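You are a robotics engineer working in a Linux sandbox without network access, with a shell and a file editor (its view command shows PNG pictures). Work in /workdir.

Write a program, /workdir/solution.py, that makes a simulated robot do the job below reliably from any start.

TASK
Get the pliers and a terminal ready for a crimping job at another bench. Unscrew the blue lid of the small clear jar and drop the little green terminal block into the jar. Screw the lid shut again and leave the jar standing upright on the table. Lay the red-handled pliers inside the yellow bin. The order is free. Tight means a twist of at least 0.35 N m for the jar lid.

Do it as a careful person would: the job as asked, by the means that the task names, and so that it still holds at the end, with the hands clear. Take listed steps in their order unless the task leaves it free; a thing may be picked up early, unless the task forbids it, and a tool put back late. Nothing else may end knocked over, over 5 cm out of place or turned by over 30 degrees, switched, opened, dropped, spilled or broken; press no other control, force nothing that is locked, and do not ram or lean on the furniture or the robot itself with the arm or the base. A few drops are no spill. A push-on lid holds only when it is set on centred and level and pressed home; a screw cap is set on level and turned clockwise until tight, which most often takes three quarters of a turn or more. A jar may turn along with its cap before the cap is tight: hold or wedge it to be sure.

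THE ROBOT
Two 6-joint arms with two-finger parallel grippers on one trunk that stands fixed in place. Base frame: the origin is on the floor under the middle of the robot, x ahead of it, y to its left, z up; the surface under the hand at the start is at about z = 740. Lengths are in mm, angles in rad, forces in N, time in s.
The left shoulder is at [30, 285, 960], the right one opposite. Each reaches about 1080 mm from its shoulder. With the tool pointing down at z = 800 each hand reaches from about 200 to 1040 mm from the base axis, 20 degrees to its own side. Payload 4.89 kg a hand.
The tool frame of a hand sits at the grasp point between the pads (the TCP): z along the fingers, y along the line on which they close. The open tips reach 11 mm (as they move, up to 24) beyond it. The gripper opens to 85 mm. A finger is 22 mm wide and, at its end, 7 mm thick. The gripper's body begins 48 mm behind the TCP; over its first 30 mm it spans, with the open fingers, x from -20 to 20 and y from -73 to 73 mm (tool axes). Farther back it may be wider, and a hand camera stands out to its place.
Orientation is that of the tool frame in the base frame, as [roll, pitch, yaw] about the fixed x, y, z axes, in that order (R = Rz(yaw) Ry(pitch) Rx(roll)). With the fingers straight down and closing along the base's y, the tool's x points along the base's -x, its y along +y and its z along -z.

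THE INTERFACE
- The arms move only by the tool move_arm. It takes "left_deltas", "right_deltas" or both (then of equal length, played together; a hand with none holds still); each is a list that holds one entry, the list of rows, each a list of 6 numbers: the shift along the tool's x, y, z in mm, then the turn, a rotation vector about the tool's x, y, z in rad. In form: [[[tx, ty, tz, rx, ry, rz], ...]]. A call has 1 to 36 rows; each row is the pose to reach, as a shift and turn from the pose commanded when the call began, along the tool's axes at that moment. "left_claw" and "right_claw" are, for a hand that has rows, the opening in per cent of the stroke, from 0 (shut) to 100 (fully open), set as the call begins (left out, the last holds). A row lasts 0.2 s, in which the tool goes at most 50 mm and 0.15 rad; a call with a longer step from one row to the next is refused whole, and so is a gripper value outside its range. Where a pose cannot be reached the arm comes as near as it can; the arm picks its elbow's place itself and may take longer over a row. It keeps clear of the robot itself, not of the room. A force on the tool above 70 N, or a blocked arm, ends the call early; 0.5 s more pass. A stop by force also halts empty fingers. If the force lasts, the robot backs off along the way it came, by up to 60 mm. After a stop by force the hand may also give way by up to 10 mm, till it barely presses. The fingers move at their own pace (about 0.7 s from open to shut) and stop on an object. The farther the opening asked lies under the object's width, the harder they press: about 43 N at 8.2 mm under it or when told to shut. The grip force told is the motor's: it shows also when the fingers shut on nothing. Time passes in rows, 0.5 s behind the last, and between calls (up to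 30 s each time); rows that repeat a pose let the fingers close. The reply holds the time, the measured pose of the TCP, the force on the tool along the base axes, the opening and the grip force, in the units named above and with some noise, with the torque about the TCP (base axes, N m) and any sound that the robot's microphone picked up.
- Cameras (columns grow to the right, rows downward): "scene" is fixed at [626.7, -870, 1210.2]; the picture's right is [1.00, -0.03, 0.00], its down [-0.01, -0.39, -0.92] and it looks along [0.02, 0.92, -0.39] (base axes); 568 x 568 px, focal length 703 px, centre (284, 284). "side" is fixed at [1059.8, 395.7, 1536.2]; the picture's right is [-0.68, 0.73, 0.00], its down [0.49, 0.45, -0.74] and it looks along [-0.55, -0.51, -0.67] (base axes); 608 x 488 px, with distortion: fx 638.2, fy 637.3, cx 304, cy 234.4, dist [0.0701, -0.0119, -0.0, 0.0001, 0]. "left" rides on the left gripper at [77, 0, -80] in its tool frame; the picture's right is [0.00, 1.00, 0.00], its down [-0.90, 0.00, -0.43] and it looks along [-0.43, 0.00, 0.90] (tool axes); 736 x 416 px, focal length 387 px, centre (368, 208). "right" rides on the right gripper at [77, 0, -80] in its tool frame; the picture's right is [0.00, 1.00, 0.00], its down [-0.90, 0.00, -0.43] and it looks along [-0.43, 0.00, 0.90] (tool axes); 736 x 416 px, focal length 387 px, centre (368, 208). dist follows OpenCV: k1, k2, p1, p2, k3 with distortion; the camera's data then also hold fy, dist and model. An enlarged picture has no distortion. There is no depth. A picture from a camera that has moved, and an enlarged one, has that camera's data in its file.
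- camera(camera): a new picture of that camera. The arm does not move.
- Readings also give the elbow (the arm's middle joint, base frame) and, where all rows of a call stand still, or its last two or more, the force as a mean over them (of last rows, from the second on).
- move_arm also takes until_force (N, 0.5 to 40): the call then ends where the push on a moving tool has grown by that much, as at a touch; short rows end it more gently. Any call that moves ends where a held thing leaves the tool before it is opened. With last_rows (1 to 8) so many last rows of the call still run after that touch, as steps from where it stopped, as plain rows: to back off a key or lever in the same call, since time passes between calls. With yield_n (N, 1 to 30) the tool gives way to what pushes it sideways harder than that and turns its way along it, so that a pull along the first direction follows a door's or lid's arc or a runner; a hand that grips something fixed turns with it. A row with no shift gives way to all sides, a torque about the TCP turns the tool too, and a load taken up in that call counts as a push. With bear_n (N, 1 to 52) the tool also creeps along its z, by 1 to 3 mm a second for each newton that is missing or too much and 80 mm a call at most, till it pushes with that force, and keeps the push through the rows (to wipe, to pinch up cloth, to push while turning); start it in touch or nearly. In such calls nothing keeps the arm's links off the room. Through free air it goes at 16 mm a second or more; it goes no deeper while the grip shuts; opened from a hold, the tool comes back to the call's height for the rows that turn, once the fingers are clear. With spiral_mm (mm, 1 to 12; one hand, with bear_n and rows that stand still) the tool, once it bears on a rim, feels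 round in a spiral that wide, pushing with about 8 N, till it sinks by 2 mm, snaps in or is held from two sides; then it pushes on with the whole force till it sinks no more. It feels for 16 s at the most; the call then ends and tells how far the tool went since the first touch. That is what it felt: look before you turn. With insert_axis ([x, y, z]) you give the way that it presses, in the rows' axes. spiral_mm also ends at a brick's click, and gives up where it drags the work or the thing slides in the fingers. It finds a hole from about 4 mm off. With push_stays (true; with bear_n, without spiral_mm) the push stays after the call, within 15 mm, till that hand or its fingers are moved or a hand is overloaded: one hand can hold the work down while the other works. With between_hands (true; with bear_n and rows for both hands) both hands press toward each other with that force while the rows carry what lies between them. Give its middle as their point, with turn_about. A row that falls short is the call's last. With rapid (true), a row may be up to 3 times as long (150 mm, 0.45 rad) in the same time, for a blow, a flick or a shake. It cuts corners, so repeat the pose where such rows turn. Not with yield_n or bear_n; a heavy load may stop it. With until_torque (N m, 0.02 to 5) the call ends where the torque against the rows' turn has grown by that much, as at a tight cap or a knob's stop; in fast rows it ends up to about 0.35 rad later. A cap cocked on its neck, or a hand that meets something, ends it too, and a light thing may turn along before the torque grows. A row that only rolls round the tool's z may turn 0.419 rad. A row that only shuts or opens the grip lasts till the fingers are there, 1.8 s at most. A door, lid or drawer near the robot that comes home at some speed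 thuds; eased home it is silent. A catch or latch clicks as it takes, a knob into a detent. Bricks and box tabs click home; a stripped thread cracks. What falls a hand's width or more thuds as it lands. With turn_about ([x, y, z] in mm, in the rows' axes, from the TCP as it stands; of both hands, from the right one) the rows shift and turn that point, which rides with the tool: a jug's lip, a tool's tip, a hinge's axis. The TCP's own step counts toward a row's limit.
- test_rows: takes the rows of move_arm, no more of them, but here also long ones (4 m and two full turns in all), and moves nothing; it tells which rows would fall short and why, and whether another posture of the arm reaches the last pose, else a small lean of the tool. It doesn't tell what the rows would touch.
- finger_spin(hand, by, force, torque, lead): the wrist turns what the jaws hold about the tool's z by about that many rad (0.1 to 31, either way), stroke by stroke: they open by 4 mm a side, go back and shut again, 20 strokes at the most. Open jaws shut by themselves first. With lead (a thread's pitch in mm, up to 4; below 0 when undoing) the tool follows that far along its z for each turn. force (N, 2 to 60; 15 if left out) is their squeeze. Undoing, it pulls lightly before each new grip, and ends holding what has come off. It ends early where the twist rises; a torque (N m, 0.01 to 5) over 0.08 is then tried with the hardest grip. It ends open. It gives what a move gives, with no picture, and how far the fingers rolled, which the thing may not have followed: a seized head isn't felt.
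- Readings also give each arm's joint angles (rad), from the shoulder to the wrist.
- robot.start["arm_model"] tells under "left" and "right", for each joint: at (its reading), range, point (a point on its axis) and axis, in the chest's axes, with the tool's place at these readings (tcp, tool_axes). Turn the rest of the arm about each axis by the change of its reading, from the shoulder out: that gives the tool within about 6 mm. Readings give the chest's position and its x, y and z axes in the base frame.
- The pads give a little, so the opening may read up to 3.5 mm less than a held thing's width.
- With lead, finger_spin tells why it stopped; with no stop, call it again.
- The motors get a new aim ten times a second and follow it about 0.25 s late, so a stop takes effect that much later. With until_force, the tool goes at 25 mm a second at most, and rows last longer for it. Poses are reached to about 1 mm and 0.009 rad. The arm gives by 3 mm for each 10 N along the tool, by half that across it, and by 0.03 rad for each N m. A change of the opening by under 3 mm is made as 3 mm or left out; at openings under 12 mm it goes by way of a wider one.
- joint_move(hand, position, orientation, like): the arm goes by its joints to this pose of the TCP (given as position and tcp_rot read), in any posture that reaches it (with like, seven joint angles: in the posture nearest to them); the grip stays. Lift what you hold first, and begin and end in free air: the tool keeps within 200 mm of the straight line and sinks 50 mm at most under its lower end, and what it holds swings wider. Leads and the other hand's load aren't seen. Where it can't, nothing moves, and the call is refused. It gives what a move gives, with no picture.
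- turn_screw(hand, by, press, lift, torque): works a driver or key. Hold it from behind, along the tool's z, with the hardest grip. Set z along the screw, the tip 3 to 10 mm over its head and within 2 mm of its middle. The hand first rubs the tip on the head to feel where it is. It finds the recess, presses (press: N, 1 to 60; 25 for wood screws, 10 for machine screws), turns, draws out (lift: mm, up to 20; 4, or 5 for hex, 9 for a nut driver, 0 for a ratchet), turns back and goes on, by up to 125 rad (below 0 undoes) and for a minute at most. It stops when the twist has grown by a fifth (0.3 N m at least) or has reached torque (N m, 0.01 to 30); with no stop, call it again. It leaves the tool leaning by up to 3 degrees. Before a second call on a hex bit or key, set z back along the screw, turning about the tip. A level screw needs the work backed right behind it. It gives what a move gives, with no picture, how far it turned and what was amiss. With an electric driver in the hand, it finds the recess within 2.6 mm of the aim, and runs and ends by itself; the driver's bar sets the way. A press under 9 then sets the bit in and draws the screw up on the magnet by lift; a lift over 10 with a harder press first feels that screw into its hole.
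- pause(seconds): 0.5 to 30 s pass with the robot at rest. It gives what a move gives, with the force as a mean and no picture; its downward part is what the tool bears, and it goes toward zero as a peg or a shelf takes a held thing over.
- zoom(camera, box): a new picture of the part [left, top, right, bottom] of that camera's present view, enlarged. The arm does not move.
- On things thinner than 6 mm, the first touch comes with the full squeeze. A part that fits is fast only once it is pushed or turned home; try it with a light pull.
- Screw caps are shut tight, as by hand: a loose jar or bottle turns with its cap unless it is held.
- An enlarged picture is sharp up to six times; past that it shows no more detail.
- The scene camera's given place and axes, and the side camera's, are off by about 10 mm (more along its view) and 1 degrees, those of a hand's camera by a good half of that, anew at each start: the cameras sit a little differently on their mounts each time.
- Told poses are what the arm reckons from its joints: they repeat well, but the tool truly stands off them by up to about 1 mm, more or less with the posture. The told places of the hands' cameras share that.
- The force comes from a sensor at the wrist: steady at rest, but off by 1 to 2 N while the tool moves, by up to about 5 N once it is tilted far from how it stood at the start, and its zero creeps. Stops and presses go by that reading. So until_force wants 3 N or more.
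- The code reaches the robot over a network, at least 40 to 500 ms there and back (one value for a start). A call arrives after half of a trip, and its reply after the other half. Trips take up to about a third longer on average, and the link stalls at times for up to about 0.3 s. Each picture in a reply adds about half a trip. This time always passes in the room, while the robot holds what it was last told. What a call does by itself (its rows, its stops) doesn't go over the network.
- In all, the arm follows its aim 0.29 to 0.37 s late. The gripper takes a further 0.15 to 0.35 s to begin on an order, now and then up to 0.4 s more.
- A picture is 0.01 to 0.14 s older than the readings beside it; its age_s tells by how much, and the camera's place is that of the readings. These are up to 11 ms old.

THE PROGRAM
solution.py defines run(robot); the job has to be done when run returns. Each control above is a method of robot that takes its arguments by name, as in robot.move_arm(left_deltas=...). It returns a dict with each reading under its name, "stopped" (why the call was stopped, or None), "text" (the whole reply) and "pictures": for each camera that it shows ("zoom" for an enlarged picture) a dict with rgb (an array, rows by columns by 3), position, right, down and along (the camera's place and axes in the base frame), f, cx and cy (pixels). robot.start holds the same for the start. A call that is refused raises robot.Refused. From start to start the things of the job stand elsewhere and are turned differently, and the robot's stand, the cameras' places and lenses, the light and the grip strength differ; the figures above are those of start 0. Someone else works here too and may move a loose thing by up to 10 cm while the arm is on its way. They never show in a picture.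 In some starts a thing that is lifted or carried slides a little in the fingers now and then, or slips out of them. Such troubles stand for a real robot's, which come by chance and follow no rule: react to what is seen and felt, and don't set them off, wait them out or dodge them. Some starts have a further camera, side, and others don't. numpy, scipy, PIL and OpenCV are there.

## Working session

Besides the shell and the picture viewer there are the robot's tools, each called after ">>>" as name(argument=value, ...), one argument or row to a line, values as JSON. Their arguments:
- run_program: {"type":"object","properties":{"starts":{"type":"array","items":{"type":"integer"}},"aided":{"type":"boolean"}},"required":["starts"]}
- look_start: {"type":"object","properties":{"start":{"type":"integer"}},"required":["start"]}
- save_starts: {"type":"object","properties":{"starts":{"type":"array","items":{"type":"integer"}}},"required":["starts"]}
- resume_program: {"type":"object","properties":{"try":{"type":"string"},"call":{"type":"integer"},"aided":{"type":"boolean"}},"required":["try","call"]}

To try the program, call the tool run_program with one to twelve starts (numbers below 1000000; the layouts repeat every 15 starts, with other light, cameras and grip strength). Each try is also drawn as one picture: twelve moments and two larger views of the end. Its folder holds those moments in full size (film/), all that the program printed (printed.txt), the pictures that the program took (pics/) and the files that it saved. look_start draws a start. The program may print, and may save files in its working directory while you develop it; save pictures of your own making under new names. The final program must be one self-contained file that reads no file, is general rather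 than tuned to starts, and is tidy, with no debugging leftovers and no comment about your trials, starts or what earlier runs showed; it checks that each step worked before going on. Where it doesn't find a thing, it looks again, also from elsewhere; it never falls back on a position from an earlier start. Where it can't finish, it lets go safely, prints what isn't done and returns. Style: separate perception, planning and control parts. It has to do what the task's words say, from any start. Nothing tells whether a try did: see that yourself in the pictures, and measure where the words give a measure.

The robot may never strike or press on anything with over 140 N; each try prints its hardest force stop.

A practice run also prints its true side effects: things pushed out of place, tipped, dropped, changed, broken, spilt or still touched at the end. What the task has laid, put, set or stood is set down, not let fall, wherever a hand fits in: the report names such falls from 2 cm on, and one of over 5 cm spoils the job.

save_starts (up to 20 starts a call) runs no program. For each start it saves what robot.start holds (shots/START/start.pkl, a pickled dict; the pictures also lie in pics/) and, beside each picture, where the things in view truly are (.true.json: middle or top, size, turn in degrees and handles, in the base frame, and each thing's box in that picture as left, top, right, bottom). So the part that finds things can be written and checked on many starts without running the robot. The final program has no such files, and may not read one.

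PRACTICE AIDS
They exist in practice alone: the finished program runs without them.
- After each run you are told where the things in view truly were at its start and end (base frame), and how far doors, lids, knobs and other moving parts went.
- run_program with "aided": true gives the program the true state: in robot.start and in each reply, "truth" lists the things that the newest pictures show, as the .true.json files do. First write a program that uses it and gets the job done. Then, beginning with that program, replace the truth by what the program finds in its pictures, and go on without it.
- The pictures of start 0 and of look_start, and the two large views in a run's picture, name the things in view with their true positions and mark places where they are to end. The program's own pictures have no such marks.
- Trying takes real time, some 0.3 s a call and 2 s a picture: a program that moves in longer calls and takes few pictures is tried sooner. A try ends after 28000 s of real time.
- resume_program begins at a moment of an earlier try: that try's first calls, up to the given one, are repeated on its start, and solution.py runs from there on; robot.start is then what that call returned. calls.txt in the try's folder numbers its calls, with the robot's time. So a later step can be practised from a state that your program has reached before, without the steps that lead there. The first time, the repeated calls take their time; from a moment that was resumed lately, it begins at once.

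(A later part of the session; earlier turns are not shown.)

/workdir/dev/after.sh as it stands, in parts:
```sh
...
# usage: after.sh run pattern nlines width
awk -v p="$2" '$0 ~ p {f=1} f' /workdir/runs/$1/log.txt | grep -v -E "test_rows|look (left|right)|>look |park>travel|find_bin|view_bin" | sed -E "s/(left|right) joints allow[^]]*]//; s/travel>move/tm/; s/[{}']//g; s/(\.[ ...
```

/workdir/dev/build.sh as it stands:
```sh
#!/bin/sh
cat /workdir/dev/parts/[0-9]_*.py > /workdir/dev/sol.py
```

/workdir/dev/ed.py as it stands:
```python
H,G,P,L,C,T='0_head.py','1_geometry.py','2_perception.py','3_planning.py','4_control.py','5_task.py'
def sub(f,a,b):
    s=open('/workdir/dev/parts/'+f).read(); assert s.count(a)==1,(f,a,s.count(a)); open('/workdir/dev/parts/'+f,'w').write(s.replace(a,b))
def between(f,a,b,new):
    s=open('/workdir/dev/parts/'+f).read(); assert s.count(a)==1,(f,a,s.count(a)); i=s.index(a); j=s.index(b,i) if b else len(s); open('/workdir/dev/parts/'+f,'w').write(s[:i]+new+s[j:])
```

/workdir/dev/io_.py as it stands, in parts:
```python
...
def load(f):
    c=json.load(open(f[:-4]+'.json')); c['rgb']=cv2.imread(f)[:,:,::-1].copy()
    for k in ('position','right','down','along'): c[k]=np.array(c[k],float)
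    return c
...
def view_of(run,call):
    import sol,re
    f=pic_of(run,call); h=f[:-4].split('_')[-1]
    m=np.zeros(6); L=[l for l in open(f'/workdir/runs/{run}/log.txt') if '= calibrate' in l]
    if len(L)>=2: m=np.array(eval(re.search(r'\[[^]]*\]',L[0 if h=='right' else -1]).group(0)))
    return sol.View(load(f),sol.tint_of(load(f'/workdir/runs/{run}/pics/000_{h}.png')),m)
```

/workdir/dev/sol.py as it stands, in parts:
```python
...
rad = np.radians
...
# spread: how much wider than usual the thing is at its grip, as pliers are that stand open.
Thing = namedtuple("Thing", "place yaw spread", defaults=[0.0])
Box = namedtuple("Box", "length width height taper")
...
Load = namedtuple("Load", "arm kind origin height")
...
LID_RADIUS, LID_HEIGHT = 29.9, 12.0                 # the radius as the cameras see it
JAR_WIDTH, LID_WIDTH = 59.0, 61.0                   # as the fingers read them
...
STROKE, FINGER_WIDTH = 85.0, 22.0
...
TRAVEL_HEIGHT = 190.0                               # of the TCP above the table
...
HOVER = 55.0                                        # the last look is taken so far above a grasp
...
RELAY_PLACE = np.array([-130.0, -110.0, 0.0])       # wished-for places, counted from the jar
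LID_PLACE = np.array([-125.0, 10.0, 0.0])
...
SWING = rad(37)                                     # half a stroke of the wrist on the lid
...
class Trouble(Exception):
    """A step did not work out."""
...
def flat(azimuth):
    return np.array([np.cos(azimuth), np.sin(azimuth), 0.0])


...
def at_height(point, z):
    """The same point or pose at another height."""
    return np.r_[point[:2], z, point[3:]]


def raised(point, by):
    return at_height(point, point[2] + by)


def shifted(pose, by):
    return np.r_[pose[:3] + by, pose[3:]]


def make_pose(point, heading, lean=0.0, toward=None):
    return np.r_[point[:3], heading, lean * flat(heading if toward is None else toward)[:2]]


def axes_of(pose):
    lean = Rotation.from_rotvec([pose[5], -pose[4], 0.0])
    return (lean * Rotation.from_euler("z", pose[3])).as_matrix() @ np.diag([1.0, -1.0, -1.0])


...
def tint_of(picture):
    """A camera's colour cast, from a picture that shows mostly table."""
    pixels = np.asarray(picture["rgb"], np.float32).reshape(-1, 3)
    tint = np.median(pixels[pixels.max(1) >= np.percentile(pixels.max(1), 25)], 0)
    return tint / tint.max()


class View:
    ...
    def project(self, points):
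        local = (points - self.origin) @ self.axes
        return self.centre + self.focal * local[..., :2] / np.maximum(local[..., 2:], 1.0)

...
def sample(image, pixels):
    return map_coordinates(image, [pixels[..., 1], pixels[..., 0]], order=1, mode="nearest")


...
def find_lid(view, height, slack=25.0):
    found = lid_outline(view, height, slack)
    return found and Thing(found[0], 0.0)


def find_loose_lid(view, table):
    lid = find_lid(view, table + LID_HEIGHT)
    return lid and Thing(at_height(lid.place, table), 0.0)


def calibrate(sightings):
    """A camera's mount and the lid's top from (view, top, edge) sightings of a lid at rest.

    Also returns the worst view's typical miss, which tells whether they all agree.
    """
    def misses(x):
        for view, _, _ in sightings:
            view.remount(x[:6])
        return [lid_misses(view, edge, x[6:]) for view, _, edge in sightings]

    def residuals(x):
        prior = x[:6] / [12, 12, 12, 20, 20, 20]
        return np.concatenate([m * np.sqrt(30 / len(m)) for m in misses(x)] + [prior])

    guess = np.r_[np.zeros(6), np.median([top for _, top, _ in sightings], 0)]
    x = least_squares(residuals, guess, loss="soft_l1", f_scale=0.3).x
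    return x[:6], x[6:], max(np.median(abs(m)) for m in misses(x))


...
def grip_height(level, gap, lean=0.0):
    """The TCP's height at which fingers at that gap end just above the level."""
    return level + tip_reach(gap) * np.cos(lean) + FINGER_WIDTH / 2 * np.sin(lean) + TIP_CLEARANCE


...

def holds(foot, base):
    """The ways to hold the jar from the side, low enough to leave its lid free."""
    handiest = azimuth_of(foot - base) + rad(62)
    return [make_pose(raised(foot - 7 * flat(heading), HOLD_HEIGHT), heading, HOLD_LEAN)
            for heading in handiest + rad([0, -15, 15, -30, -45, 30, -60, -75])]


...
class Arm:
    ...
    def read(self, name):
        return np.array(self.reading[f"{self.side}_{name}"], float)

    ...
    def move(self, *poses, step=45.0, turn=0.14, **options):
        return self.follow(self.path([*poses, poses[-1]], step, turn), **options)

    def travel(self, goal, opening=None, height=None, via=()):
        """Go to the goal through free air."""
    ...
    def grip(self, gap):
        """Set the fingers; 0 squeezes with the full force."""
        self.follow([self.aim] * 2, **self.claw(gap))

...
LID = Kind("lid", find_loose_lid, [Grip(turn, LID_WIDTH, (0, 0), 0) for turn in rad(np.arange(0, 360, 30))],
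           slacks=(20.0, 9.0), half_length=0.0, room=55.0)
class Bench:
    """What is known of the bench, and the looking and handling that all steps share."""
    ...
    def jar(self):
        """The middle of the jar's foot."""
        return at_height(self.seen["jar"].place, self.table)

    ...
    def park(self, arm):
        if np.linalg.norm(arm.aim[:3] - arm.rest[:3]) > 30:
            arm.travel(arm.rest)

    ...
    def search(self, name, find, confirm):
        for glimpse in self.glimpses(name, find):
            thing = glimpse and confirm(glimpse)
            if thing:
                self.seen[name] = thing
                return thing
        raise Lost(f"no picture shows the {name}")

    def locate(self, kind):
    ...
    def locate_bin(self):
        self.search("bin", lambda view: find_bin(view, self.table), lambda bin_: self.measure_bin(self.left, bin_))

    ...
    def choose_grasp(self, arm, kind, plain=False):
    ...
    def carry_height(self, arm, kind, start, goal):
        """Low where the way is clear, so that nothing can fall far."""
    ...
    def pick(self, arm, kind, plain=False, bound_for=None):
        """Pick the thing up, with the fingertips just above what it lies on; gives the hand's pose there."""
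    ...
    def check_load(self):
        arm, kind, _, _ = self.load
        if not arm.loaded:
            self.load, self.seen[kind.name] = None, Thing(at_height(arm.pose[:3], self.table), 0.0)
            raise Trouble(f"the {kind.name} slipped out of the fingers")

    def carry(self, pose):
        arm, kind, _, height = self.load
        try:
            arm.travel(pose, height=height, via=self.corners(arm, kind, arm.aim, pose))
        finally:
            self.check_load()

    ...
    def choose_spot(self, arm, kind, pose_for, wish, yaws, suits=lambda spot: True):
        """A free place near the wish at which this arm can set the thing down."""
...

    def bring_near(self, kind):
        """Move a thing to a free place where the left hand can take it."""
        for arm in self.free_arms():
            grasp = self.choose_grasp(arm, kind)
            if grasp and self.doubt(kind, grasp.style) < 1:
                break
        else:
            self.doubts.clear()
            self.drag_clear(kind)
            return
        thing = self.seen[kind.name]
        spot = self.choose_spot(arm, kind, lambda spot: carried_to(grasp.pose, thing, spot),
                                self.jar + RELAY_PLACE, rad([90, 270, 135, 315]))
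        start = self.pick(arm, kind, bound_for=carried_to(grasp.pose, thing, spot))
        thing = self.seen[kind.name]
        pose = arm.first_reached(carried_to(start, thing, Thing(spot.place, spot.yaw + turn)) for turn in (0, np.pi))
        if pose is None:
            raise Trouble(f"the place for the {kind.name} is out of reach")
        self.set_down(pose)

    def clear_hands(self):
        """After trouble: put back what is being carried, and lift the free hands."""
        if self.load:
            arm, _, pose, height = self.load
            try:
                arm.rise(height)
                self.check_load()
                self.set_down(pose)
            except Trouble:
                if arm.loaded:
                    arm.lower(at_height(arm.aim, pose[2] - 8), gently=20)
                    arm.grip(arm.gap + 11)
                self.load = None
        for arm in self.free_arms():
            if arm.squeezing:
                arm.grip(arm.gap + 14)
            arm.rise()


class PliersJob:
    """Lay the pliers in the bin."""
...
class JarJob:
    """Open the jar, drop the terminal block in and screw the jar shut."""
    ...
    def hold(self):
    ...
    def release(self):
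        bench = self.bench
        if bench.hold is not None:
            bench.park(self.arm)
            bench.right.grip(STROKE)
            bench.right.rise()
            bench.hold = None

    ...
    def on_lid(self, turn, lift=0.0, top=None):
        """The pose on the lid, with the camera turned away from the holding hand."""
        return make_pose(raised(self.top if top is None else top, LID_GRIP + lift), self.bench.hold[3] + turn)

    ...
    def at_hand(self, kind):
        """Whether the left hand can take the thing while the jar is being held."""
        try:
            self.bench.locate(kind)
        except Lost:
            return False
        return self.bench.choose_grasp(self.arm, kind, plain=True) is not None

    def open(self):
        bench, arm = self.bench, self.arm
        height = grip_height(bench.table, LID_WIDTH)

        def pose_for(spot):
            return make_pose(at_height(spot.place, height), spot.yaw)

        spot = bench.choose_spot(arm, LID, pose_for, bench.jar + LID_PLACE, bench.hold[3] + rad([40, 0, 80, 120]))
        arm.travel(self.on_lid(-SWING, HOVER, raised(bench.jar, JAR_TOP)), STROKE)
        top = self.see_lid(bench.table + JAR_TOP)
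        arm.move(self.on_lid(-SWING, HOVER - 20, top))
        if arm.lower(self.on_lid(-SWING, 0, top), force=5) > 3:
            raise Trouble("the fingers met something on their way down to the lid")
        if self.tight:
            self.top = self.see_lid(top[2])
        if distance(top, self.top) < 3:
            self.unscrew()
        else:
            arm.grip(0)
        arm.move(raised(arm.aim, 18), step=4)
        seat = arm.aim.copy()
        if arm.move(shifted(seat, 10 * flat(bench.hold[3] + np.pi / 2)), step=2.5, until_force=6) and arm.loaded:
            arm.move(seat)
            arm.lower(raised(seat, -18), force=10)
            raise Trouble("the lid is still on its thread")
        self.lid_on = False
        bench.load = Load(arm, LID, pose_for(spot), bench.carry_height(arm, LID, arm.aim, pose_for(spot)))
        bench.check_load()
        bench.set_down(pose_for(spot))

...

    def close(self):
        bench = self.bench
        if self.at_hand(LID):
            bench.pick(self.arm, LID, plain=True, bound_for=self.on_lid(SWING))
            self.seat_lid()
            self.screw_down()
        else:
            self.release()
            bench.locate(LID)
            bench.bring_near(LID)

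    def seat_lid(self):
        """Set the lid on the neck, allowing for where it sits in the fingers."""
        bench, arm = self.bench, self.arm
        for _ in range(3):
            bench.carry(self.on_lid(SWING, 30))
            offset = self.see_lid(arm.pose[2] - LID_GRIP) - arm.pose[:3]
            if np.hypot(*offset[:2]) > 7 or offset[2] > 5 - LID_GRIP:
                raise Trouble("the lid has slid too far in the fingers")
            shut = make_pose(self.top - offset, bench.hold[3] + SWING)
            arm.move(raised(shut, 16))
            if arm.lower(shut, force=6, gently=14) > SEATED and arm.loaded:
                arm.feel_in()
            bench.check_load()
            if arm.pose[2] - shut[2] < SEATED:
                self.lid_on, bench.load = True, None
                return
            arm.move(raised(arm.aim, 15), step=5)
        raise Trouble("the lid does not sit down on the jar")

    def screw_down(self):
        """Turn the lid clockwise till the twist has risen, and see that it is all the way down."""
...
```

View /workdir/dev/a.png

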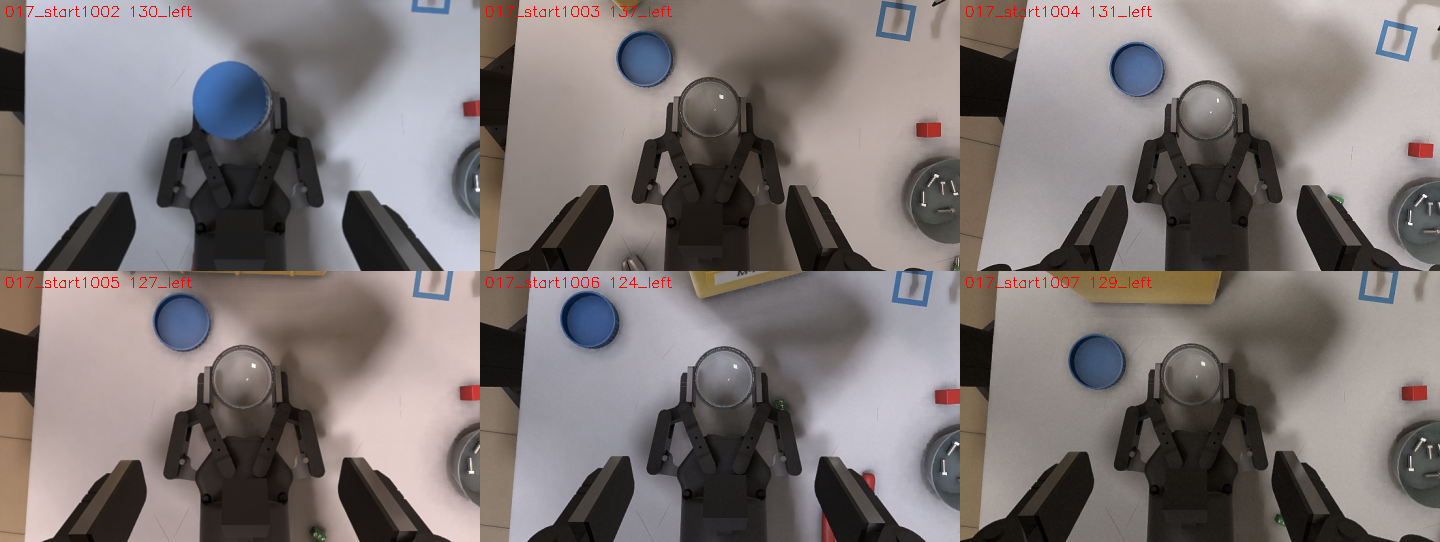

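```bash
cd /workdir/dev; cat > t_up.py <<'E'
import re,glob,numpy as np
from io_ import *
import sol
from sol import *
def score(view,top):
    rays=np.array([flat(a) for a in rad(np.arange(0,360,10))])
    px=view.project(top+np.arange(17,28.1,0.5)[:,None,None]*rays)
    sh=sample(view.rgb[...,2],px)
    c=np.ptp(sh,axis=0)/sh.max(0)
    return np.percentile(c,[25,50,70])
for pat,pos in (('017_start100[34567]',1),('02[4567]_*',0),('022_*',0)):
    S=[]
    for d in sorted(glob.glob('/workdir/runs/'+pat)):
        run=d.split('/')[-1]; L=open(d+'/log.txt').read().split('\n'); n=0
        for i,l in enumerate(L):
            m=re.search(r'= find_lid Thing\(place=\(\[([^]]*)\]',l)
            if m:
                p=np.array(eval('['+m.group(1)+']'))
                if p[2]>765: continue
                j=max(k for k in range(i) if ' camera ' in L[k]); call=int(L[j].split()[0])
                n+=1
                if n>6: break
                S.append((*score(view_of(run,call),at_height(p,752)),run,call,'hover' in L[j]))
    a=np.array([s[:3] for s in S]); print(pat,len(S),'min',a.min(0).round(2),'med',np.median(a,0).round(2),'max',a.max(0).round(2))
    S.sort(key=lambda s:s[1]*(1 if pos else -1)); print([(round(s[1],2),)+s[3:] for s in S[:6]])
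E
python3 t_up.py | sed 's/np.float32//g; s/np.float64//g'
```

```text
017_start100[34567] 30 min [0.03 0.04 0.05] med [0.28 0.34 0.43] max [0.45 0.48 0.6 ]
[((0.04), '017_start1003', 168, True), ((0.07), '017_start1003', 160, False), ((0.08), '017_start1003', 163, False), ((0.25), '017_start1006', 109, False), ((0.27), '017_start1006', 112, False), ((0.29), '017_start1006', 194, False)]
02[4567]_* 104 min [0.02 0.03 0.04] med [0.05 0.06 0.07] max [0.08 0.11 0.16]
[((0.11), '027_start223', 188, True), ((0.11), '027_start222', 183, False), ((0.1), '025_start1029', 190, True), ((0.09), '025_start1030', 539, True), ((0.09), '024_start1025', 296, True), ((0.09), '027_start224', 222, False)]
022_* 24 min [0.03 0.05 0.06] med [0.05 0.07 0.08] max [0.08 0.13 0.16]
[((0.13), '022_start204', 235, True), ((0.1), '022_start208', 189, True), ((0.1), '022_start197', 189, True), ((0.08), '022_start198', 191, True), ((0.08), '022_start204', 230, False), ((0.07), '022_start202', 185, False)]
```

```bash
cd /workdir/dev; python3 - <<'E'
from ed import *
sub(H,'''Thing = namedtuple("Thing", "place yaw spread", defaults=[0.0])''','''Thing = namedtuple("Thing", "place yaw spread upturned", defaults=[0.0, False])''')
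between(P,'def find_loose_lid(','def calibrate(','''def find_loose_lid(view, table):
    """The lid on the table; an upturned one shows its shaded wall as a ring inside the rim."""
    lid = find_lid(view, table + LID_HEIGHT)
    if lid is None:
        return None
    rays = np.array([flat(azimuth) for azimuth in rad(np.arange(0, 360, 10))])
    shade = sample(view.rgb[..., 2], view.project(lid.place + np.linspace(17, 28, 23)[:, None, None] * rays))
    return Thing(at_height(lid.place, table), 0.0, upturned=np.median(np.ptp(shade, axis=0) / shade.max(0)) > 0.19)


''')
sub(L,'''def holds(foot, base):''','''def face_to_face(middle, depth):
    """Level poses of the left and the right hand, with crossed fingers, each so far from the middle."""
    aside = flat(np.pi / 2)
    return (make_pose(middle + depth * aside, np.pi, np.pi / 2, -np.pi / 2),
            make_pose(middle - depth * aside, np.pi / 2, np.pi / 2))


def holds(foot, base):''')
sub(T,'''    def bring_near(self, kind):
        """Move a thing to a free place where the left hand can take it."""''','''    def bring_near(self, kind, wish=RELAY_PLACE):
        """Move a thing to a free place where the left hand can take it."""''')
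sub(T,'''                                self.jar + RELAY_PLACE, rad([90, 270, 135, 315]))''','''                                self.jar + wish, rad([90, 270, 135, 315]))''')
sub(T,'''    def clear_hands(self):''','''    def lid_place(self, arm, headings):
        """The pose in which this arm sets the lid down on a free place near the jar."""
        def pose_for(spot):
            return make_pose(at_height(spot.place, grip_height(self.table, LID_WIDTH)), spot.yaw)

        return pose_for(self.choose_spot(arm, LID, pose_for, self.jar + LID_PLACE, headings))

    def turn_lid_over(self):
        """Pass an upturned lid from the left hand to the right, which lays it down the right way up."""
        left, right = self.left, self.right
        depth = self.pick(left, LID, plain=True)[2] - self.table - LID_HEIGHT / 2
        give, take = face_to_face(raised(self.jar + RELAY_PLACE, TRAVEL_HEIGHT + 20), depth)
        self.load = self.load._replace(height=left.travel_height)
        self.carry(give)
        right.travel(shifted(take, -60 * axes_of(take)[:, 2]), STROKE)
        if not right.move(take, step=8, until_force=6):
            right.grip(0)
        if right.loaded and abs(right.gap - LID_WIDTH) < 4:
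            self.load = self.load._replace(arm=right)
        other = right if self.load.arm is left else left
        other.grip(STROKE)
        other.move(shifted(other.aim, -60 * axes_of(other.aim)[:, 2]), step=15)
        self.park(other)
        if other is right:
            raise Trouble("the right hand missed the lid")
        self.set_down(self.load.origin)

    def clear_hands(self):''')
between(T,'''        height = grip_height(bench.table, LID_WIDTH)
''','''        arm.travel(self.on_lid(-SWING, HOVER''','''        place = bench.lid_place(arm, bench.hold[3] + rad([40, 0, 80, 120]))
''')
sub(T,'''        bench.load = Load(arm, LID, pose_for(spot), bench.carry_height(arm, LID, arm.aim, pose_for(spot)))
        bench.check_load()
        bench.set_down(pose_for(spot))''','''        bench.load = Load(arm, LID, place, bench.carry_height(arm, LID, arm.aim, place))
        bench.check_load()
        bench.set_down(place)''')
between(T,'''    def close(self):''','''    def seat_lid(self):''','''    def close(self):
        bench = self.bench
        if self.at_hand(LID) and not bench.seen[LID.name].upturned:
            bench.pick(self.arm, LID, plain=True, bound_for=self.on_lid(SWING))
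            self.seat_lid()
            self.screw_down()
            return
        self.release()
        if bench.locate(LID).upturned and bench.choose_grasp(self.arm, LID, plain=True):
            bench.turn_lid_over()
        else:
            bench.bring_near(LID, LID_PLACE)

''')
# the right hand's place for the lid is chosen before the lid is taken
sub(T,'''        left, right = self.left, self.right
        depth =''','''        left, right = self.left, self.right
        place = self.lid_place(right, rad([180, 225, 135]))
        depth =''')
sub(T,'''self.load = self.load._replace(arm=right)''','''self.load = Load(right, LID, place, right.travel_height)''')
sub(T,'''        self.set_down(self.load.origin)

    def clear_hands''','''        self.set_down(place)

    def clear_hands''')
E
./build.sh; awk 'length>120' sol.py
cat > fault.py <<'E'
import numpy as np
def install(sol,robot,pr):
    rng=np.random.default_rng(int(robot.start['pictures']['right']['rgb'][:20].sum()))
    def skip(self): self.bench.locate_bin(); self.done=True
    sol.PliersJob.step=skip
    sol.JarJob.stage=lambda self:setattr(self,'staged',True)
    def fill(self): self.to_fill=False
    sol.JarJob.fill=fill
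    sd=sol.Bench.set_down; state={}
    def set_down(self,pose):
        arm,kind=self.load[:2]
        if kind.name=='lid' and not state:
            state[1]=1; off=rng.uniform(15,55); pr(f'FAULT lid drop at {off:.0f}')
            arm.move(np.r_[self.jar[0]-off,self.jar[1],self.table+112,arm.aim[3:]],step=10)
            arm.grip(80); arm.squeezing=arm.slipped=True
            self.check_load()
        sd(self,pose)
    sol.Bench.set_down=set_down
E
sed -n '/def open(self)/,/top = self.see_lid/p' sol.py
```

```text
    def open(self):
        bench, arm = self.bench, self.arm
        place = bench.lid_place(arm, bench.hold[3] + rad([40, 0, 80, 120]))
        arm.travel(self.on_lid(-SWING, HOVER, raised(bench.jar, JAR_TOP)), STROKE)
        top = self.see_lid(bench.table + JAR_TOP)
```

>>> run_program(
  starts=[1004,1007],
  aided=true,
)

```text
start 1004: the program ran to its end; ended at 439 s after 225 calls; force stops 0; side effects: none; picture: runs/028_start1004/film.png
truly, at the start (base frame, mm): parts jar middle [600.0, 50.0, 775.0], turned -90.0 degrees; terminal block middle [771.0, -15.0, 745.0], turned 179.0 degrees; pliers middle [653.0, -329.0, 748.0], turned -170.0 degrees; parts bin middle [471.0, 516.0, 802.0], turned 122.0 degrees; claw turntable middle [791.0, 335.0, 815.0], turned to -0.0 degrees (shut -75.0, open 75.0); jar lid middle [600.0, 50.0, 807.0], turned -90.0 degrees; claw boom middle [786.0, 288.0, 826.0], turned to -0.0 degrees (shut -25.0, open 50.0); stripboard middle [675.0, -195.0, 748.0], turned -84.0 degrees; claw knob middle [733.0, 644.0, 769.0], turned to 0.0 degrees (shut -150.0, open 150.0); tilt knob middle [714.0, 669.0, 769.0], turned to -50.0 degrees (shut -150.0, open 150.0); roll knob middle [694.0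, 694.0, 769.0], turned to -0.0 degrees (shut -150.0, open 150.0); servo lead rig plug middle [816.0, 387.0, 762.0], turned -90.0 degrees; pan knob middle [674.0, 719.0, 769.0], turned to 0.0 degrees (shut -150.0, open 150.0); knob board middle [722.0, 687.0, 760.0], turned -52.0 degrees; servo claw rig middle [795.0, 335.0, 765.0], turned -90.0 degrees; claw wrist middle [789.0, 235.0, 815.0], turned to 0.0 degrees (shut -75.0, open 75.0)
truly, at the end (base frame, mm): parts jar middle [599.0, 49.0, 775.0], turned -92.0 degrees; terminal block middle [771.0, -15.0, 745.0], turned 179.0 degrees; pliers middle [653.0, -329.0, 748.0], turned -170.0 degrees; parts bin middle [445.0, 556.0, 802.0], turned 105.0 degrees; tester slider middle [711.0, -457.0, 764.0], slid to -0.0 (shut 0.0, open 10.0); pan knob middle [674.0, 719.0, 769.0], turned to 0.0 degrees (shut -150.0, open 150.0)
truly, parts that move: claw turntable turns from -75 (shut) to 75 (open) degrees: -0 at the start, -0 to -0 on the way, -0 at the end; claw boom turns from -25 (shut) to 50 (open) degrees: -0 at the start, -0 to -0 on the way, -0 at the end; claw knob turns from -150 (shut) to 150 (open) degrees: 0 at the start, 0 to 0 on the way, 0 at the end; tilt knob turns from -150 (shut) to 150 (open) degrees: -50 at the start, -50 to -50 on the way, -50 at the end; roll knob turns from -150 (shut) to 150 (open) degrees: -0 at the start, -0 to -0 on the way, -0 at the end; pan knob turns from -150 (shut) to 150 (open) degrees: 0 at the start, 0 to 0 on the way, 0 at the end; claw wrist turns from -75 (shut) to 75 (open) degrees: 0 at the start, 0 to 0 on the way, 0 at the end; claw finger turns from 0 (shut) to 35 (open) degrees: 17.5 at the start, 17.5 to 17.5 on the way, 17.5 at the end
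FAULT lid drop at 44
Trouble: the lid slipped out of the fingers.
Trouble: the left arm fell short of a pose.
Trouble: the left arm fell short of a pose.
Trouble: the left arm fell short of a pose.
Trouble: the left arm fell short of a pose.
Done: the pliers lie in the bin.
NOT DONE: the terminal block is in the jar.
Done: the lid is screwed tight.
Done: the jar stands upright.

start 1007: the program ran to its end; ended at 305 s after 241 calls; force stops 0; side effects: none; picture: runs/028_start1007/film.png
truly, at the start (base frame, mm): parts jar middle [650.0, 0.0, 775.0], turned -90.0 degrees; terminal block middle [776.0, -152.0, 745.0], turned -15.0 degrees; pliers middle [763.0, -333.0, 748.0], turned 172.0 degrees; parts bin middle [580.0, 191.0, 802.0], turned -174.0 degrees; claw boom middle [836.0, 238.0, 826.0], turned to -0.0 degrees (shut -25.0, open 50.0); jar lid middle [650.0, 0.0, 807.0], turned -90.0 degrees; claw finger middle [825.0, 146.0, 828.0], turned to 17.5 degrees (shut 0.0, open 35.0); claw turntable middle [841.0, 285.0, 815.0], turned to -0.0 degrees (shut -75.0, open 75.0); claw wrist middle [839.0, 185.0, 815.0], turned to 0.0 degrees (shut -75.0, open 75.0); claw thumb middle [865.0, 146.0, 828.0], turned to 17.5 degrees (shut 0.0, open 35.0); stripboard middle [725.0, -245.0, 748.0], turned -84.0 degrees
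truly, at the end (base frame, mm): parts jar middle [650.0, 0.0, 775.0], turned -91.0 degrees; terminal block middle [776.0, -152.0, 745.0], turned -15.0 degrees; pliers middle [763.0, -333.0, 748.0], turned 172.0 degrees; parts bin middle [580.0, 191.0, 802.0], turned -174.0 degrees
truly, parts that move: claw boom turns from -25 (shut) to 50 (open) degrees: -0 at the start, -0 to -0 on the way, -0 at the end; claw finger turns from 0 (shut) to 35 (open) degrees: 17.5 at the start, 17.5 to 17.5 on the way, 17.5 at the end; claw turntable turns from -75 (shut) to 75 (open) degrees: -0 at the start, -0 to -0 on the way, -0 at the end; claw wrist turns from -75 (shut) to 75 (open) degrees: 0 at the start, 0 to 0 on the way, 0 at the end; claw thumb turns from 0 (shut) to 35 (open) degrees: 17.5 at the start, 17.5 to 17.5 on the way, 17.5 at the end
FAULT lid drop at 43
Trouble: the lid slipped out of the fingers.
Trouble: there is no room to hold the jar.
Trouble: there is no room to hold the jar.
Trouble: there is no room to hold the jar.
Trouble: there is no room to hold the jar.
Trouble: there is no room to hold the jar.
Trouble: there is no room to hold the jar.
Trouble: there is no room to hold the jar.
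Trouble: there is no room to hold the jar.
Trouble: there is no room to hold the jar.
Trouble: there is no room to hold the jar.
Trouble: there is no room to hold the jar.
Trouble: there is no room to hold the jar.
Trouble: there is no room to hold the jar.
Trouble: there is no room to hold the jar.
Done: the pliers lie in the bin.
NOT DONE: the terminal block is in the jar.
NOT DONE: the lid is screwed tight.
NOT DONE: the jar stands upright.
```

```bash
cd /workdir && ls && ls dev runs | head -100 && cat dev/lg.sh && cat dev/after.sh
```

```text
dev
pics
runs
shots
solution.py
start0
dev:
__pycache__
a.png
after.sh
b.png
build.sh
core.py
ds_block.pkl
ds_block.py
ed.py
fault.py
fault_block.py
fault_lid.py
fault_rim.py
fault_wall.py
io_.py
lg.sh
lib.py
ls_truth.py
m_left.png
m_right.png
m_scene.png
mont.py
mounts.pkl
o0.txt
o1.txt
parts
parts_v1
parts_v3
per.py
r_block.pkl
rect.py
rep.py
show.py
sol.py
sol_v2.py
sol_v3.py
t_all.py
t_bin.py
t_block.py
t_bounce.py
t_cal.py
t_cast.py
t_chroma.py
t_cl.py
t_col.py
t_dim.py
t_find.py
t_free.py
t_lid.py
t_moved.py
t_piv.py
t_pl.py
t_room.py
t_up.py
t_v1.py
t_vis.py
wrap.py
wrapper.py

runs:
002_start0
003_start0
004_start0
005_start0
006_start0
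007_start0
007_start1
007_start2
007_start5
008_start0
009_start0
010_start0
011_start1
011_start2
011_start9
012_start20
012_start25
012_start27
012_start29
012_start34
012_start9
016_start1036
016_start1050
016_start25
016_start29
016_start33
016_start36
016_start37
016_start38
016_start41
016_start43
017_start1002
017_start1003
017_start1004
017_start1005
017_start1006
017_start1007
018_start105
018_start106
#!/bin/sh
# usage: lg.sh run from to
grep -v "test_rows.*every row" /workdir/runs/$1/log.txt | awk -v a=$2 -v b=$3 '$1 ~ /^[0-9]+$/ {n=$1} n>=a && n<=b' | sed -E "s/(left|right) joints allow[^]]*]//; s/travel>move/tm/; s/ camera (left|right) .*/ \1/; s/[{}']//g; s/(\.[0-9][0-9])[0-9]+/\1/g; s/np.float64//g; s/Thing\(place=//; s/, /,/g; s/ +/ /g; s/until_//" | cut -c1-${4:-170}
#!/bin/sh
# usage: after.sh run pattern nlines width
awk -v p="$2" '$0 ~ p {f=1} f' /workdir/runs/$1/log.txt | grep -v -E "test_rows|look (left|right)|>look |park>travel|find_bin|view_bin" | sed -E "s/(left|right) joints allow[^]]*]//; s/travel>move/tm/; s/[{}']//g; s/(\.[0-9][0-9])[0-9]+/\1/g; s/np.float64//g; s/Thing\(place=//; s/, /,/g; s/ +/ /g; s/until_//; s/ T=\[[^]]*\]//" | head -${3:-40} | cut -c1-${4:-150}
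```

```bash
cd /workdir && cat dev/parts/0_head.py dev/parts/1_geometry.py dev/parts/3_planning.py
```

```text
"""Lay the pliers in the bin, drop the terminal block into the jar and screw the jar shut.

The right hand holds the jar from the side for as long as it is open, while the left hand
works the lid and fills it.  Whatever only the right hand can reach is passed to the left
by way of a free patch of table.  Lengths are in mm, angles in rad, forces in N.
"""
from collections import namedtuple
from itertools import islice, product

import cv2
import numpy as np
from scipy.ndimage import map_coordinates
from scipy.optimize import least_squares, minimize
from scipy.spatial.transform import Rotation

rad = np.radians
UP = np.array([0.0, 0.0, 1.0])

# spread: how much wider than usual the thing is at its grip, as pliers are that stand open.
Thing = namedtuple("Thing", "place yaw spread upturned", defaults=[0.0, False])
Box = namedtuple("Box", "length width height taper")
# A way to take a thing: the hand's turn from the thing's yaw, and its place along and across it.
Grip = namedtuple("Grip", "turn width offset cost")
# style: tells where the fingers come down; plain: upright and at the thing's usual place.
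Grasp = namedtuple("Grasp", "pose width opening style plain")
# slacks: how much wider than the thing the fingers open, with room and without;
# half_length and room: the line round which it needs so much bare table to be set down.
Kind = namedtuple("Kind", "name find grips slacks half_length room")
# origin: a pose that sets the thing down again; height: how high it is carried.
Load = namedtuple("Load", "arm kind origin height")

# The things of the job.
NOMINAL_TABLE = 740.0
JAR_RADIUS, JAR_RIM, JAR_TOP = 30.5, 70.0, 73.0     # heights of the open and the shut jar
LID_RADIUS, LID_HEIGHT = 29.9, 12.0                 # the radius as the cameras see it
JAR_WIDTH, LID_WIDTH = 59.0, 61.0                   # as the fingers read them
THREAD_PITCH = 4.0
TERMINAL = Box(15.0, 8.0, 10.0, 0.0)
TERMINAL_ON_SIDE, TERMINAL_ON_END = Box(15.0, 10.0, 8.0, 0.0), Box(10.0, 8.0, 15.0, 0.0)
BIN = Box(233.5, 149.5, 124.0, 4.4)
BIN_FLOOR = 3.0
HANDLE_HEIGHT = 8.0                                 # of the handles' axes above the table
PIVOT = 46.0                                        # of the pliers, ahead of their middle
# Stations along the pliers (towards the head), and a handle's inner and outer edge there.
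HANDLE_SHAPE = np.array([[-87.0, -80.0, -50.0, -20.0, 0.0, 8.0, 14.0],
                         [16.0, 14.5, 14.5, 12.5, 8.5, 6.5, 6.5],
                         [25.0, 26.5, 27.2, 25.8, 23.7, 23.5, 20.5]])

# The hands, in the tool frame.
STROKE, FINGER_WIDTH = 85.0, 22.0
WRIST = 242.0                                       # how far behind the TCP the wrist's middle lies
CAMERA_PLACE = np.array([77.0, 0.0, -80.0])
CAMERA_AXES = np.array([[0.0, 1.0, 0.0], [-0.9021, 0.0, -0.4315], [-0.4315, 0.0, 0.9021]]).T
CAMERA_FOCAL = 387.0

# How the job is done.
TRAVEL_HEIGHT = 190.0                               # of the TCP above the table
LOW_CARRY = 112.0                                   # enough to pass over the jar, but not the bin
HOVER = 55.0                                        # the last look is taken so far above a grasp
TIP_CLEARANCE = 1.2                                 # between the fingertips and the table in a grasp
RELAY_PLACE = np.array([-130.0, -110.0, 0.0])       # wished-for places, counted from the jar
LID_PLACE = np.array([-125.0, 10.0, 0.0])
HOLD_HEIGHT, HOLD_LEAN = 39.0, rad(72)              # the side hold of the jar
LID_GRIP = 9.0                                      # the TCP above the lid's top
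SWING = rad(37)                                     # half a stroke of the wrist on the lid
STROKE_RISE = THREAD_PITCH * SWING / np.pi
SEATED = 6.0                                        # a seated lid is less far above a shut one
TIGHTENING, PROOF = 0.55, 0.45                      # N m: turned with, and then read at rest
DROP_DEPTH = 28.0                                   # the fingers reach so far into the jar


class Trouble(Exception):
    """A step did not work out."""


class Lost(Trouble):
    """A search of the whole bench found nothing."""


# ------------------------------------------------------------------------------ geometry
# A pose is [x, y, z, heading, lean x, lean y]: the heading is the azimuth of the tool's
# camera side, the lean swings the fingers from straight down towards that level direction.

def flat(azimuth):
    return np.array([np.cos(azimuth), np.sin(azimuth), 0.0])


def azimuth_of(vector):
    return np.arctan2(vector[1], vector[0])


def wrap(angle, near=0.0, period=2 * np.pi):
    return near + (angle - near + period / 2) % period - period / 2


def distance(a, b):
    """Distance in the table's plane."""
    return np.hypot(a[0] - b[0], a[1] - b[1])


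def at_height(point, z):
    """The same point or pose at another height."""
    return np.r_[point[:2], z, point[3:]]


def raised(point, by):
    return at_height(point, point[2] + by)


def shifted(pose, by):
    return np.r_[pose[:3] + by, pose[3:]]


def make_pose(point, heading, lean=0.0, toward=None):
    return np.r_[point[:3], heading, lean * flat(heading if toward is None else toward)[:2]]


def axes_of(pose):
    lean = Rotation.from_rotvec([pose[5], -pose[4], 0.0])
    return (lean * Rotation.from_euler("z", pose[3])).as_matrix() @ np.diag([1.0, -1.0, -1.0])


def pose_of(point, axes):
    pose = make_pose(point, 0.0, np.arccos(np.clip(-axes[2, 2], -1, 1)), azimuth_of(axes[:, 2]))
    pose[3] = -azimuth_of(axes_of(pose).T @ axes[:, 0])
    return pose


def box_corners(thing, box):
    """Corners of a box that stands on thing.place with its length along thing.yaw."""
    corners = [[x * (box.length / 2 - inset), y * (box.width / 2 - inset), z]
               for x in (-1, 1) for y in (-1, 1) for z, inset in ((0.0, box.taper), (box.height, 0.0))]
    return thing.place + np.array(corners) @ frame(thing.yaw)


def frame(yaw):
    """Rows: the directions along, across and up of a thing that is turned by yaw."""
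    return np.array([flat(yaw), flat(yaw + np.pi / 2), UP])


# ------------------------------------------------------------------------------ planning
# Hands and obstacles are sets of spheres, one row [x, y, z, radius] each.

def tip_reach(gap):
    """How far the fingertips stand out beyond the TCP."""
    return np.interp(gap, [9, 29, 47, 61, 75, 85], [24.6, 23.7, 21.6, 18.6, 14.8, 11.0])


def hand_spheres(pose, gap):
    finger = [[0, gap / 2 + 2, tip_reach(gap) - 10, 12], [0, gap / 2 + 5, -12, 13],
              [0, gap / 4 + 27, -38, 17], [0, gap / 8 + 43, -66, 20]]
    body = [[0, 0, -70, 28], [0, 0, -120, 42], [0, 0, -170, 45], [0, 0, -230, 55],
            [80, 0, -95, 19], [55, 0, -100, 16], [-38, 0, -98, 25]]
    spheres = np.r_[finger, np.multiply(finger, [1, -1, 1, 1]), body]
    spheres[:, :3] = pose[:3] + spheres[:, :3] @ axes_of(pose).T
    return spheres


def jar_spheres(foot):
    return np.array([[*raised(foot, height), JAR_RADIUS + 3] for height in (17, 38, 59)])


def bin_spheres(bin_):
    along, across = BIN.length / 2 - 5, BIN.width / 2 - 5
    walls = [(x, y) for x in np.linspace(-along, along, 19) for y in (-across, across)]
    walls += [(x, y) for x in (-along, along) for y in np.linspace(-across, across, 13)]
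    points = np.array([[x, y, z] for x, y in walls for z in np.linspace(15, BIN.height - 5, 8)])
    return np.c_[bin_.place + points @ frame(bin_.yaw), np.full(len(points), 6.0)]


def room_between(some, others):
    apart = np.linalg.norm(some[:, None, :3] - others[:, :3], axis=-1)
    return (apart - some[:, 3:] - others[:, 3]).min(initial=1000.0)


def clearance(pose, gap, obstacles):
    """The least room round a hand that comes straight down to the pose."""
    return min(room_between(hand_spheres(raised(pose, dz), gap), obstacles) for dz in (0, 20, 40, 70, 100))


def hidden(point, eye, obstacles):
    """Whether an obstacle lies in the line of sight."""
    return room_between(np.linspace(np.r_[raised(point, 8), 0], np.r_[eye, 0], 40), obstacles) < 6


def viewpoint(target, heading, reach, lean, pixel=(0, -40)):
    """The pose whose camera sees the target that far off, so far from the picture's middle."""
    pose = make_pose(np.zeros(3), heading, lean)
    axes = axes_of(pose)
    ray = axes @ CAMERA_AXES @ np.array([*pixel, CAMERA_FOCAL])
    pose[:3] = target - reach * ray / np.linalg.norm(ray) - axes @ CAMERA_PLACE
    return pose


def viewpoints(target, headings, reach):
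    """Poses to look at the target from, the steepest view first."""
    return [viewpoint(target, heading, reach, lean) for lean in rad([22, 10, 0, -15]) for heading in headings]


def calibration_poses(target, homeward):
    """Views of the lid from all round, near and far, and in all parts of the picture."""
    plan = [(0, 330, 0, (0, -60)), (-80, 270, 25, (-200, -80)), (-80, 290, -15, (200, -60)),
            (-30, 200, 5, (0, 20)), (0, 220, 25, (0, -90)), (80, 290, -15, (-200, -60)),
            (80, 270, 25, (200, -80)), (40, 200, 5, (0, 20)), (0, 300, -20, (0, -120))]
    return [viewpoint(target, homeward + rad(turn), reach, rad(lean), pixel) for turn, reach, lean, pixel in plan]


def lookouts(table):
    """Points of the bench to look at in a search, the likeliest first."""
    spots = [(720, -200), (580, 260), (540, -120), (780, 0), (600, -380), (600, 480), (860, -260), (800, 280)]
    return [np.array([x, y, table]) for x, y in spots]


def grip_height(level, gap, lean=0.0):
    """The TCP's height at which fingers at that gap end just above the level."""
    return level + tip_reach(gap) * np.cos(lean) + FINGER_WIDTH / 2 * np.sin(lean) + TIP_CLEARANCE


def style_of(grip, slack):
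    return round(np.degrees(grip.turn)) % 180, grip.offset, slack


def grip_point(thing, grip):
    return thing.place + grip.offset @ frame(thing.yaw)[:2]


def finger_prints(thing, grip, slack):
    """Points all over the two patches where the open fingers come down."""
    half = min(grip.width + thing.spread + slack, STROKE) / 2
    points = [[x, side * (half + y), 8] for x in range(-12, 13, 2) for y in range(1, 11) for side in (-1, 1)]
    return grip_point(thing, grip) + np.array(points) @ frame(thing.yaw + grip.turn)


def grasps(kind, thing, base, doubt):
    """The grasps of a thing from above, the handiest and least doubtful first; a lean buys reach."""
    homeward = azimuth_of(base - thing.place)
    options = []
    for grip, lean in product(kind.grips, rad([0, 12, 24, 36])):
        slack = min(kind.slacks, key=lambda slack: doubt(style_of(grip, slack)))
        heading, style = thing.yaw + grip.turn, style_of(grip, slack)
        twist = abs(wrap(heading - homeward))
        outward = heading if twist > np.pi / 2 else heading + np.pi
        point = grip_point(thing, grip) - 15 * np.sin(lean) * flat(outward)
        pose = make_pose(at_height(point, grip_height(thing.place[2], grip.width, lean)), heading, lean, outward)
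        grasp = Grasp(pose, grip.width, min(grip.width + thing.spread + slack, STROKE), style,
                      plain=lean == 0 and grip.offset == kind.grips[0].offset and doubt(style) < 1)
        options.append((grip.cost + 0.2 * twist + 15 * lean + 8 * doubt(style), grasp))
    return [grasp for _, grasp in sorted(options, key=lambda option: option[0])]


def presses(thing, base):
    """Poses that set the lower edge of the shut fingertips on a thing, the camera on the low side."""
    homeward = azimuth_of(base - thing.place)
    for lean, turn in product(rad([18, 30, 42]), sorted(range(-165, 166, 15), key=abs)):
        pose = make_pose(raised(thing.place, 3), homeward + rad(turn), -lean)
        yield shifted(pose, -axes_of(pose) @ [FINGER_WIDTH / 2, 0, tip_reach(0)])


def can_drag(kind, thing, goal, pose, obstacles):
    """Whether the thing and the hand on it get to the goal without coming nearer to anything."""
    line = thing.place + np.linspace(-1.5, 1.5, 9)[:, None] * kind.half_length * flat(thing.yaw) + 15 * UP
    shifts = np.linspace(0, 1, 7)[:, None] * (goal.place - thing.place)
    rooms = [room_between(np.c_[line + shift, np.zeros(len(line))], obstacles) for shift in shifts]
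    return (40 < distance(goal.place, thing.place) < 150 and min(rooms) >= min(rooms[0] - 3, 25)
            and all(clearance(shifted(pose, shift), 0, obstacles) > 3 for shift in shifts))


def carried_to(pose, thing, goal):
    """Where the hand goes when the thing that it holds is shifted and turned to the goal."""
    turn = frame(goal.yaw - thing.yaw)
    return np.r_[goal.place + (pose[:3] - thing.place) @ turn, pose[3] + goal.yaw - thing.yaw,
                 pose[4:] @ turn[:2, :2]]


def detour(start, goal, jar, berth):
    """The corner, if one is needed, that takes a way round the jar on the bench's bare side."""
    way = goal - start
    share = (jar - start[:3])[:2] @ way[:2] / (way[:2] @ way[:2] + 1e-9)
    if not 0.1 < share < 0.9 or distance(start + share * way, jar) > berth:
        return []
    aside = flat(azimuth_of(way) + np.pi / 2)
    return [np.r_[jar + berth * np.sign(aside @ RELAY_PLACE) * aside, (start + share * way)[3:]]]


def free_spots(free, kind, wish, yaws):
    """Places with enough bare table for that kind of thing, the nearest to the wish first."""
    ticks = np.arange(-240, 241, 15)
    offsets = np.array([[x, y, 0] for x in ticks for y in ticks])
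    for place in wish + offsets[np.argsort(np.linalg.norm(offsets, axis=1))]:
        for yaw in yaws:
            line = place + np.linspace(-1, 1, 7)[:, None] * kind.half_length * flat(yaw)
            if free.room(line).min() > kind.room:
                yield Thing(place, yaw)


def bin_poses(bin_, height):
    """The two ways to lay the pliers along the middle of the bin, with room for the camera."""
    return [make_pose(raised(bin_.place - 6 * flat(heading), BIN_FLOOR + height), heading)
            for heading in (bin_.yaw, bin_.yaw + np.pi)]


def in_bin(pliers, bin_):
    """Whether both ends of the pliers lie within the bin's walls."""
    ends = pliers.place + np.outer([-80, 80], flat(pliers.yaw)) - bin_.place
    return bool((abs(ends @ frame(bin_.yaw)[:2].T) < [BIN.length / 2, BIN.width / 2]).all())


def face_to_face(middle, depth):
    """Level poses of the left and the right hand, with crossed fingers, each so far from the middle."""
    aside = flat(np.pi / 2)
    return (make_pose(middle + depth * aside, np.pi, np.pi / 2, -np.pi / 2),
            make_pose(middle - depth * aside, np.pi / 2, np.pi / 2))


def holds(foot, base):
    """The ways to hold the jar from the side, low enough to leave its lid free."""
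    handiest = azimuth_of(foot - base) + rad(62)
    return [make_pose(raised(foot - 7 * flat(heading), HOLD_HEIGHT), heading, HOLD_LEAN)
            for heading in handiest + rad([0, -15, 15, -30, -45, 30, -60, -75])]
```

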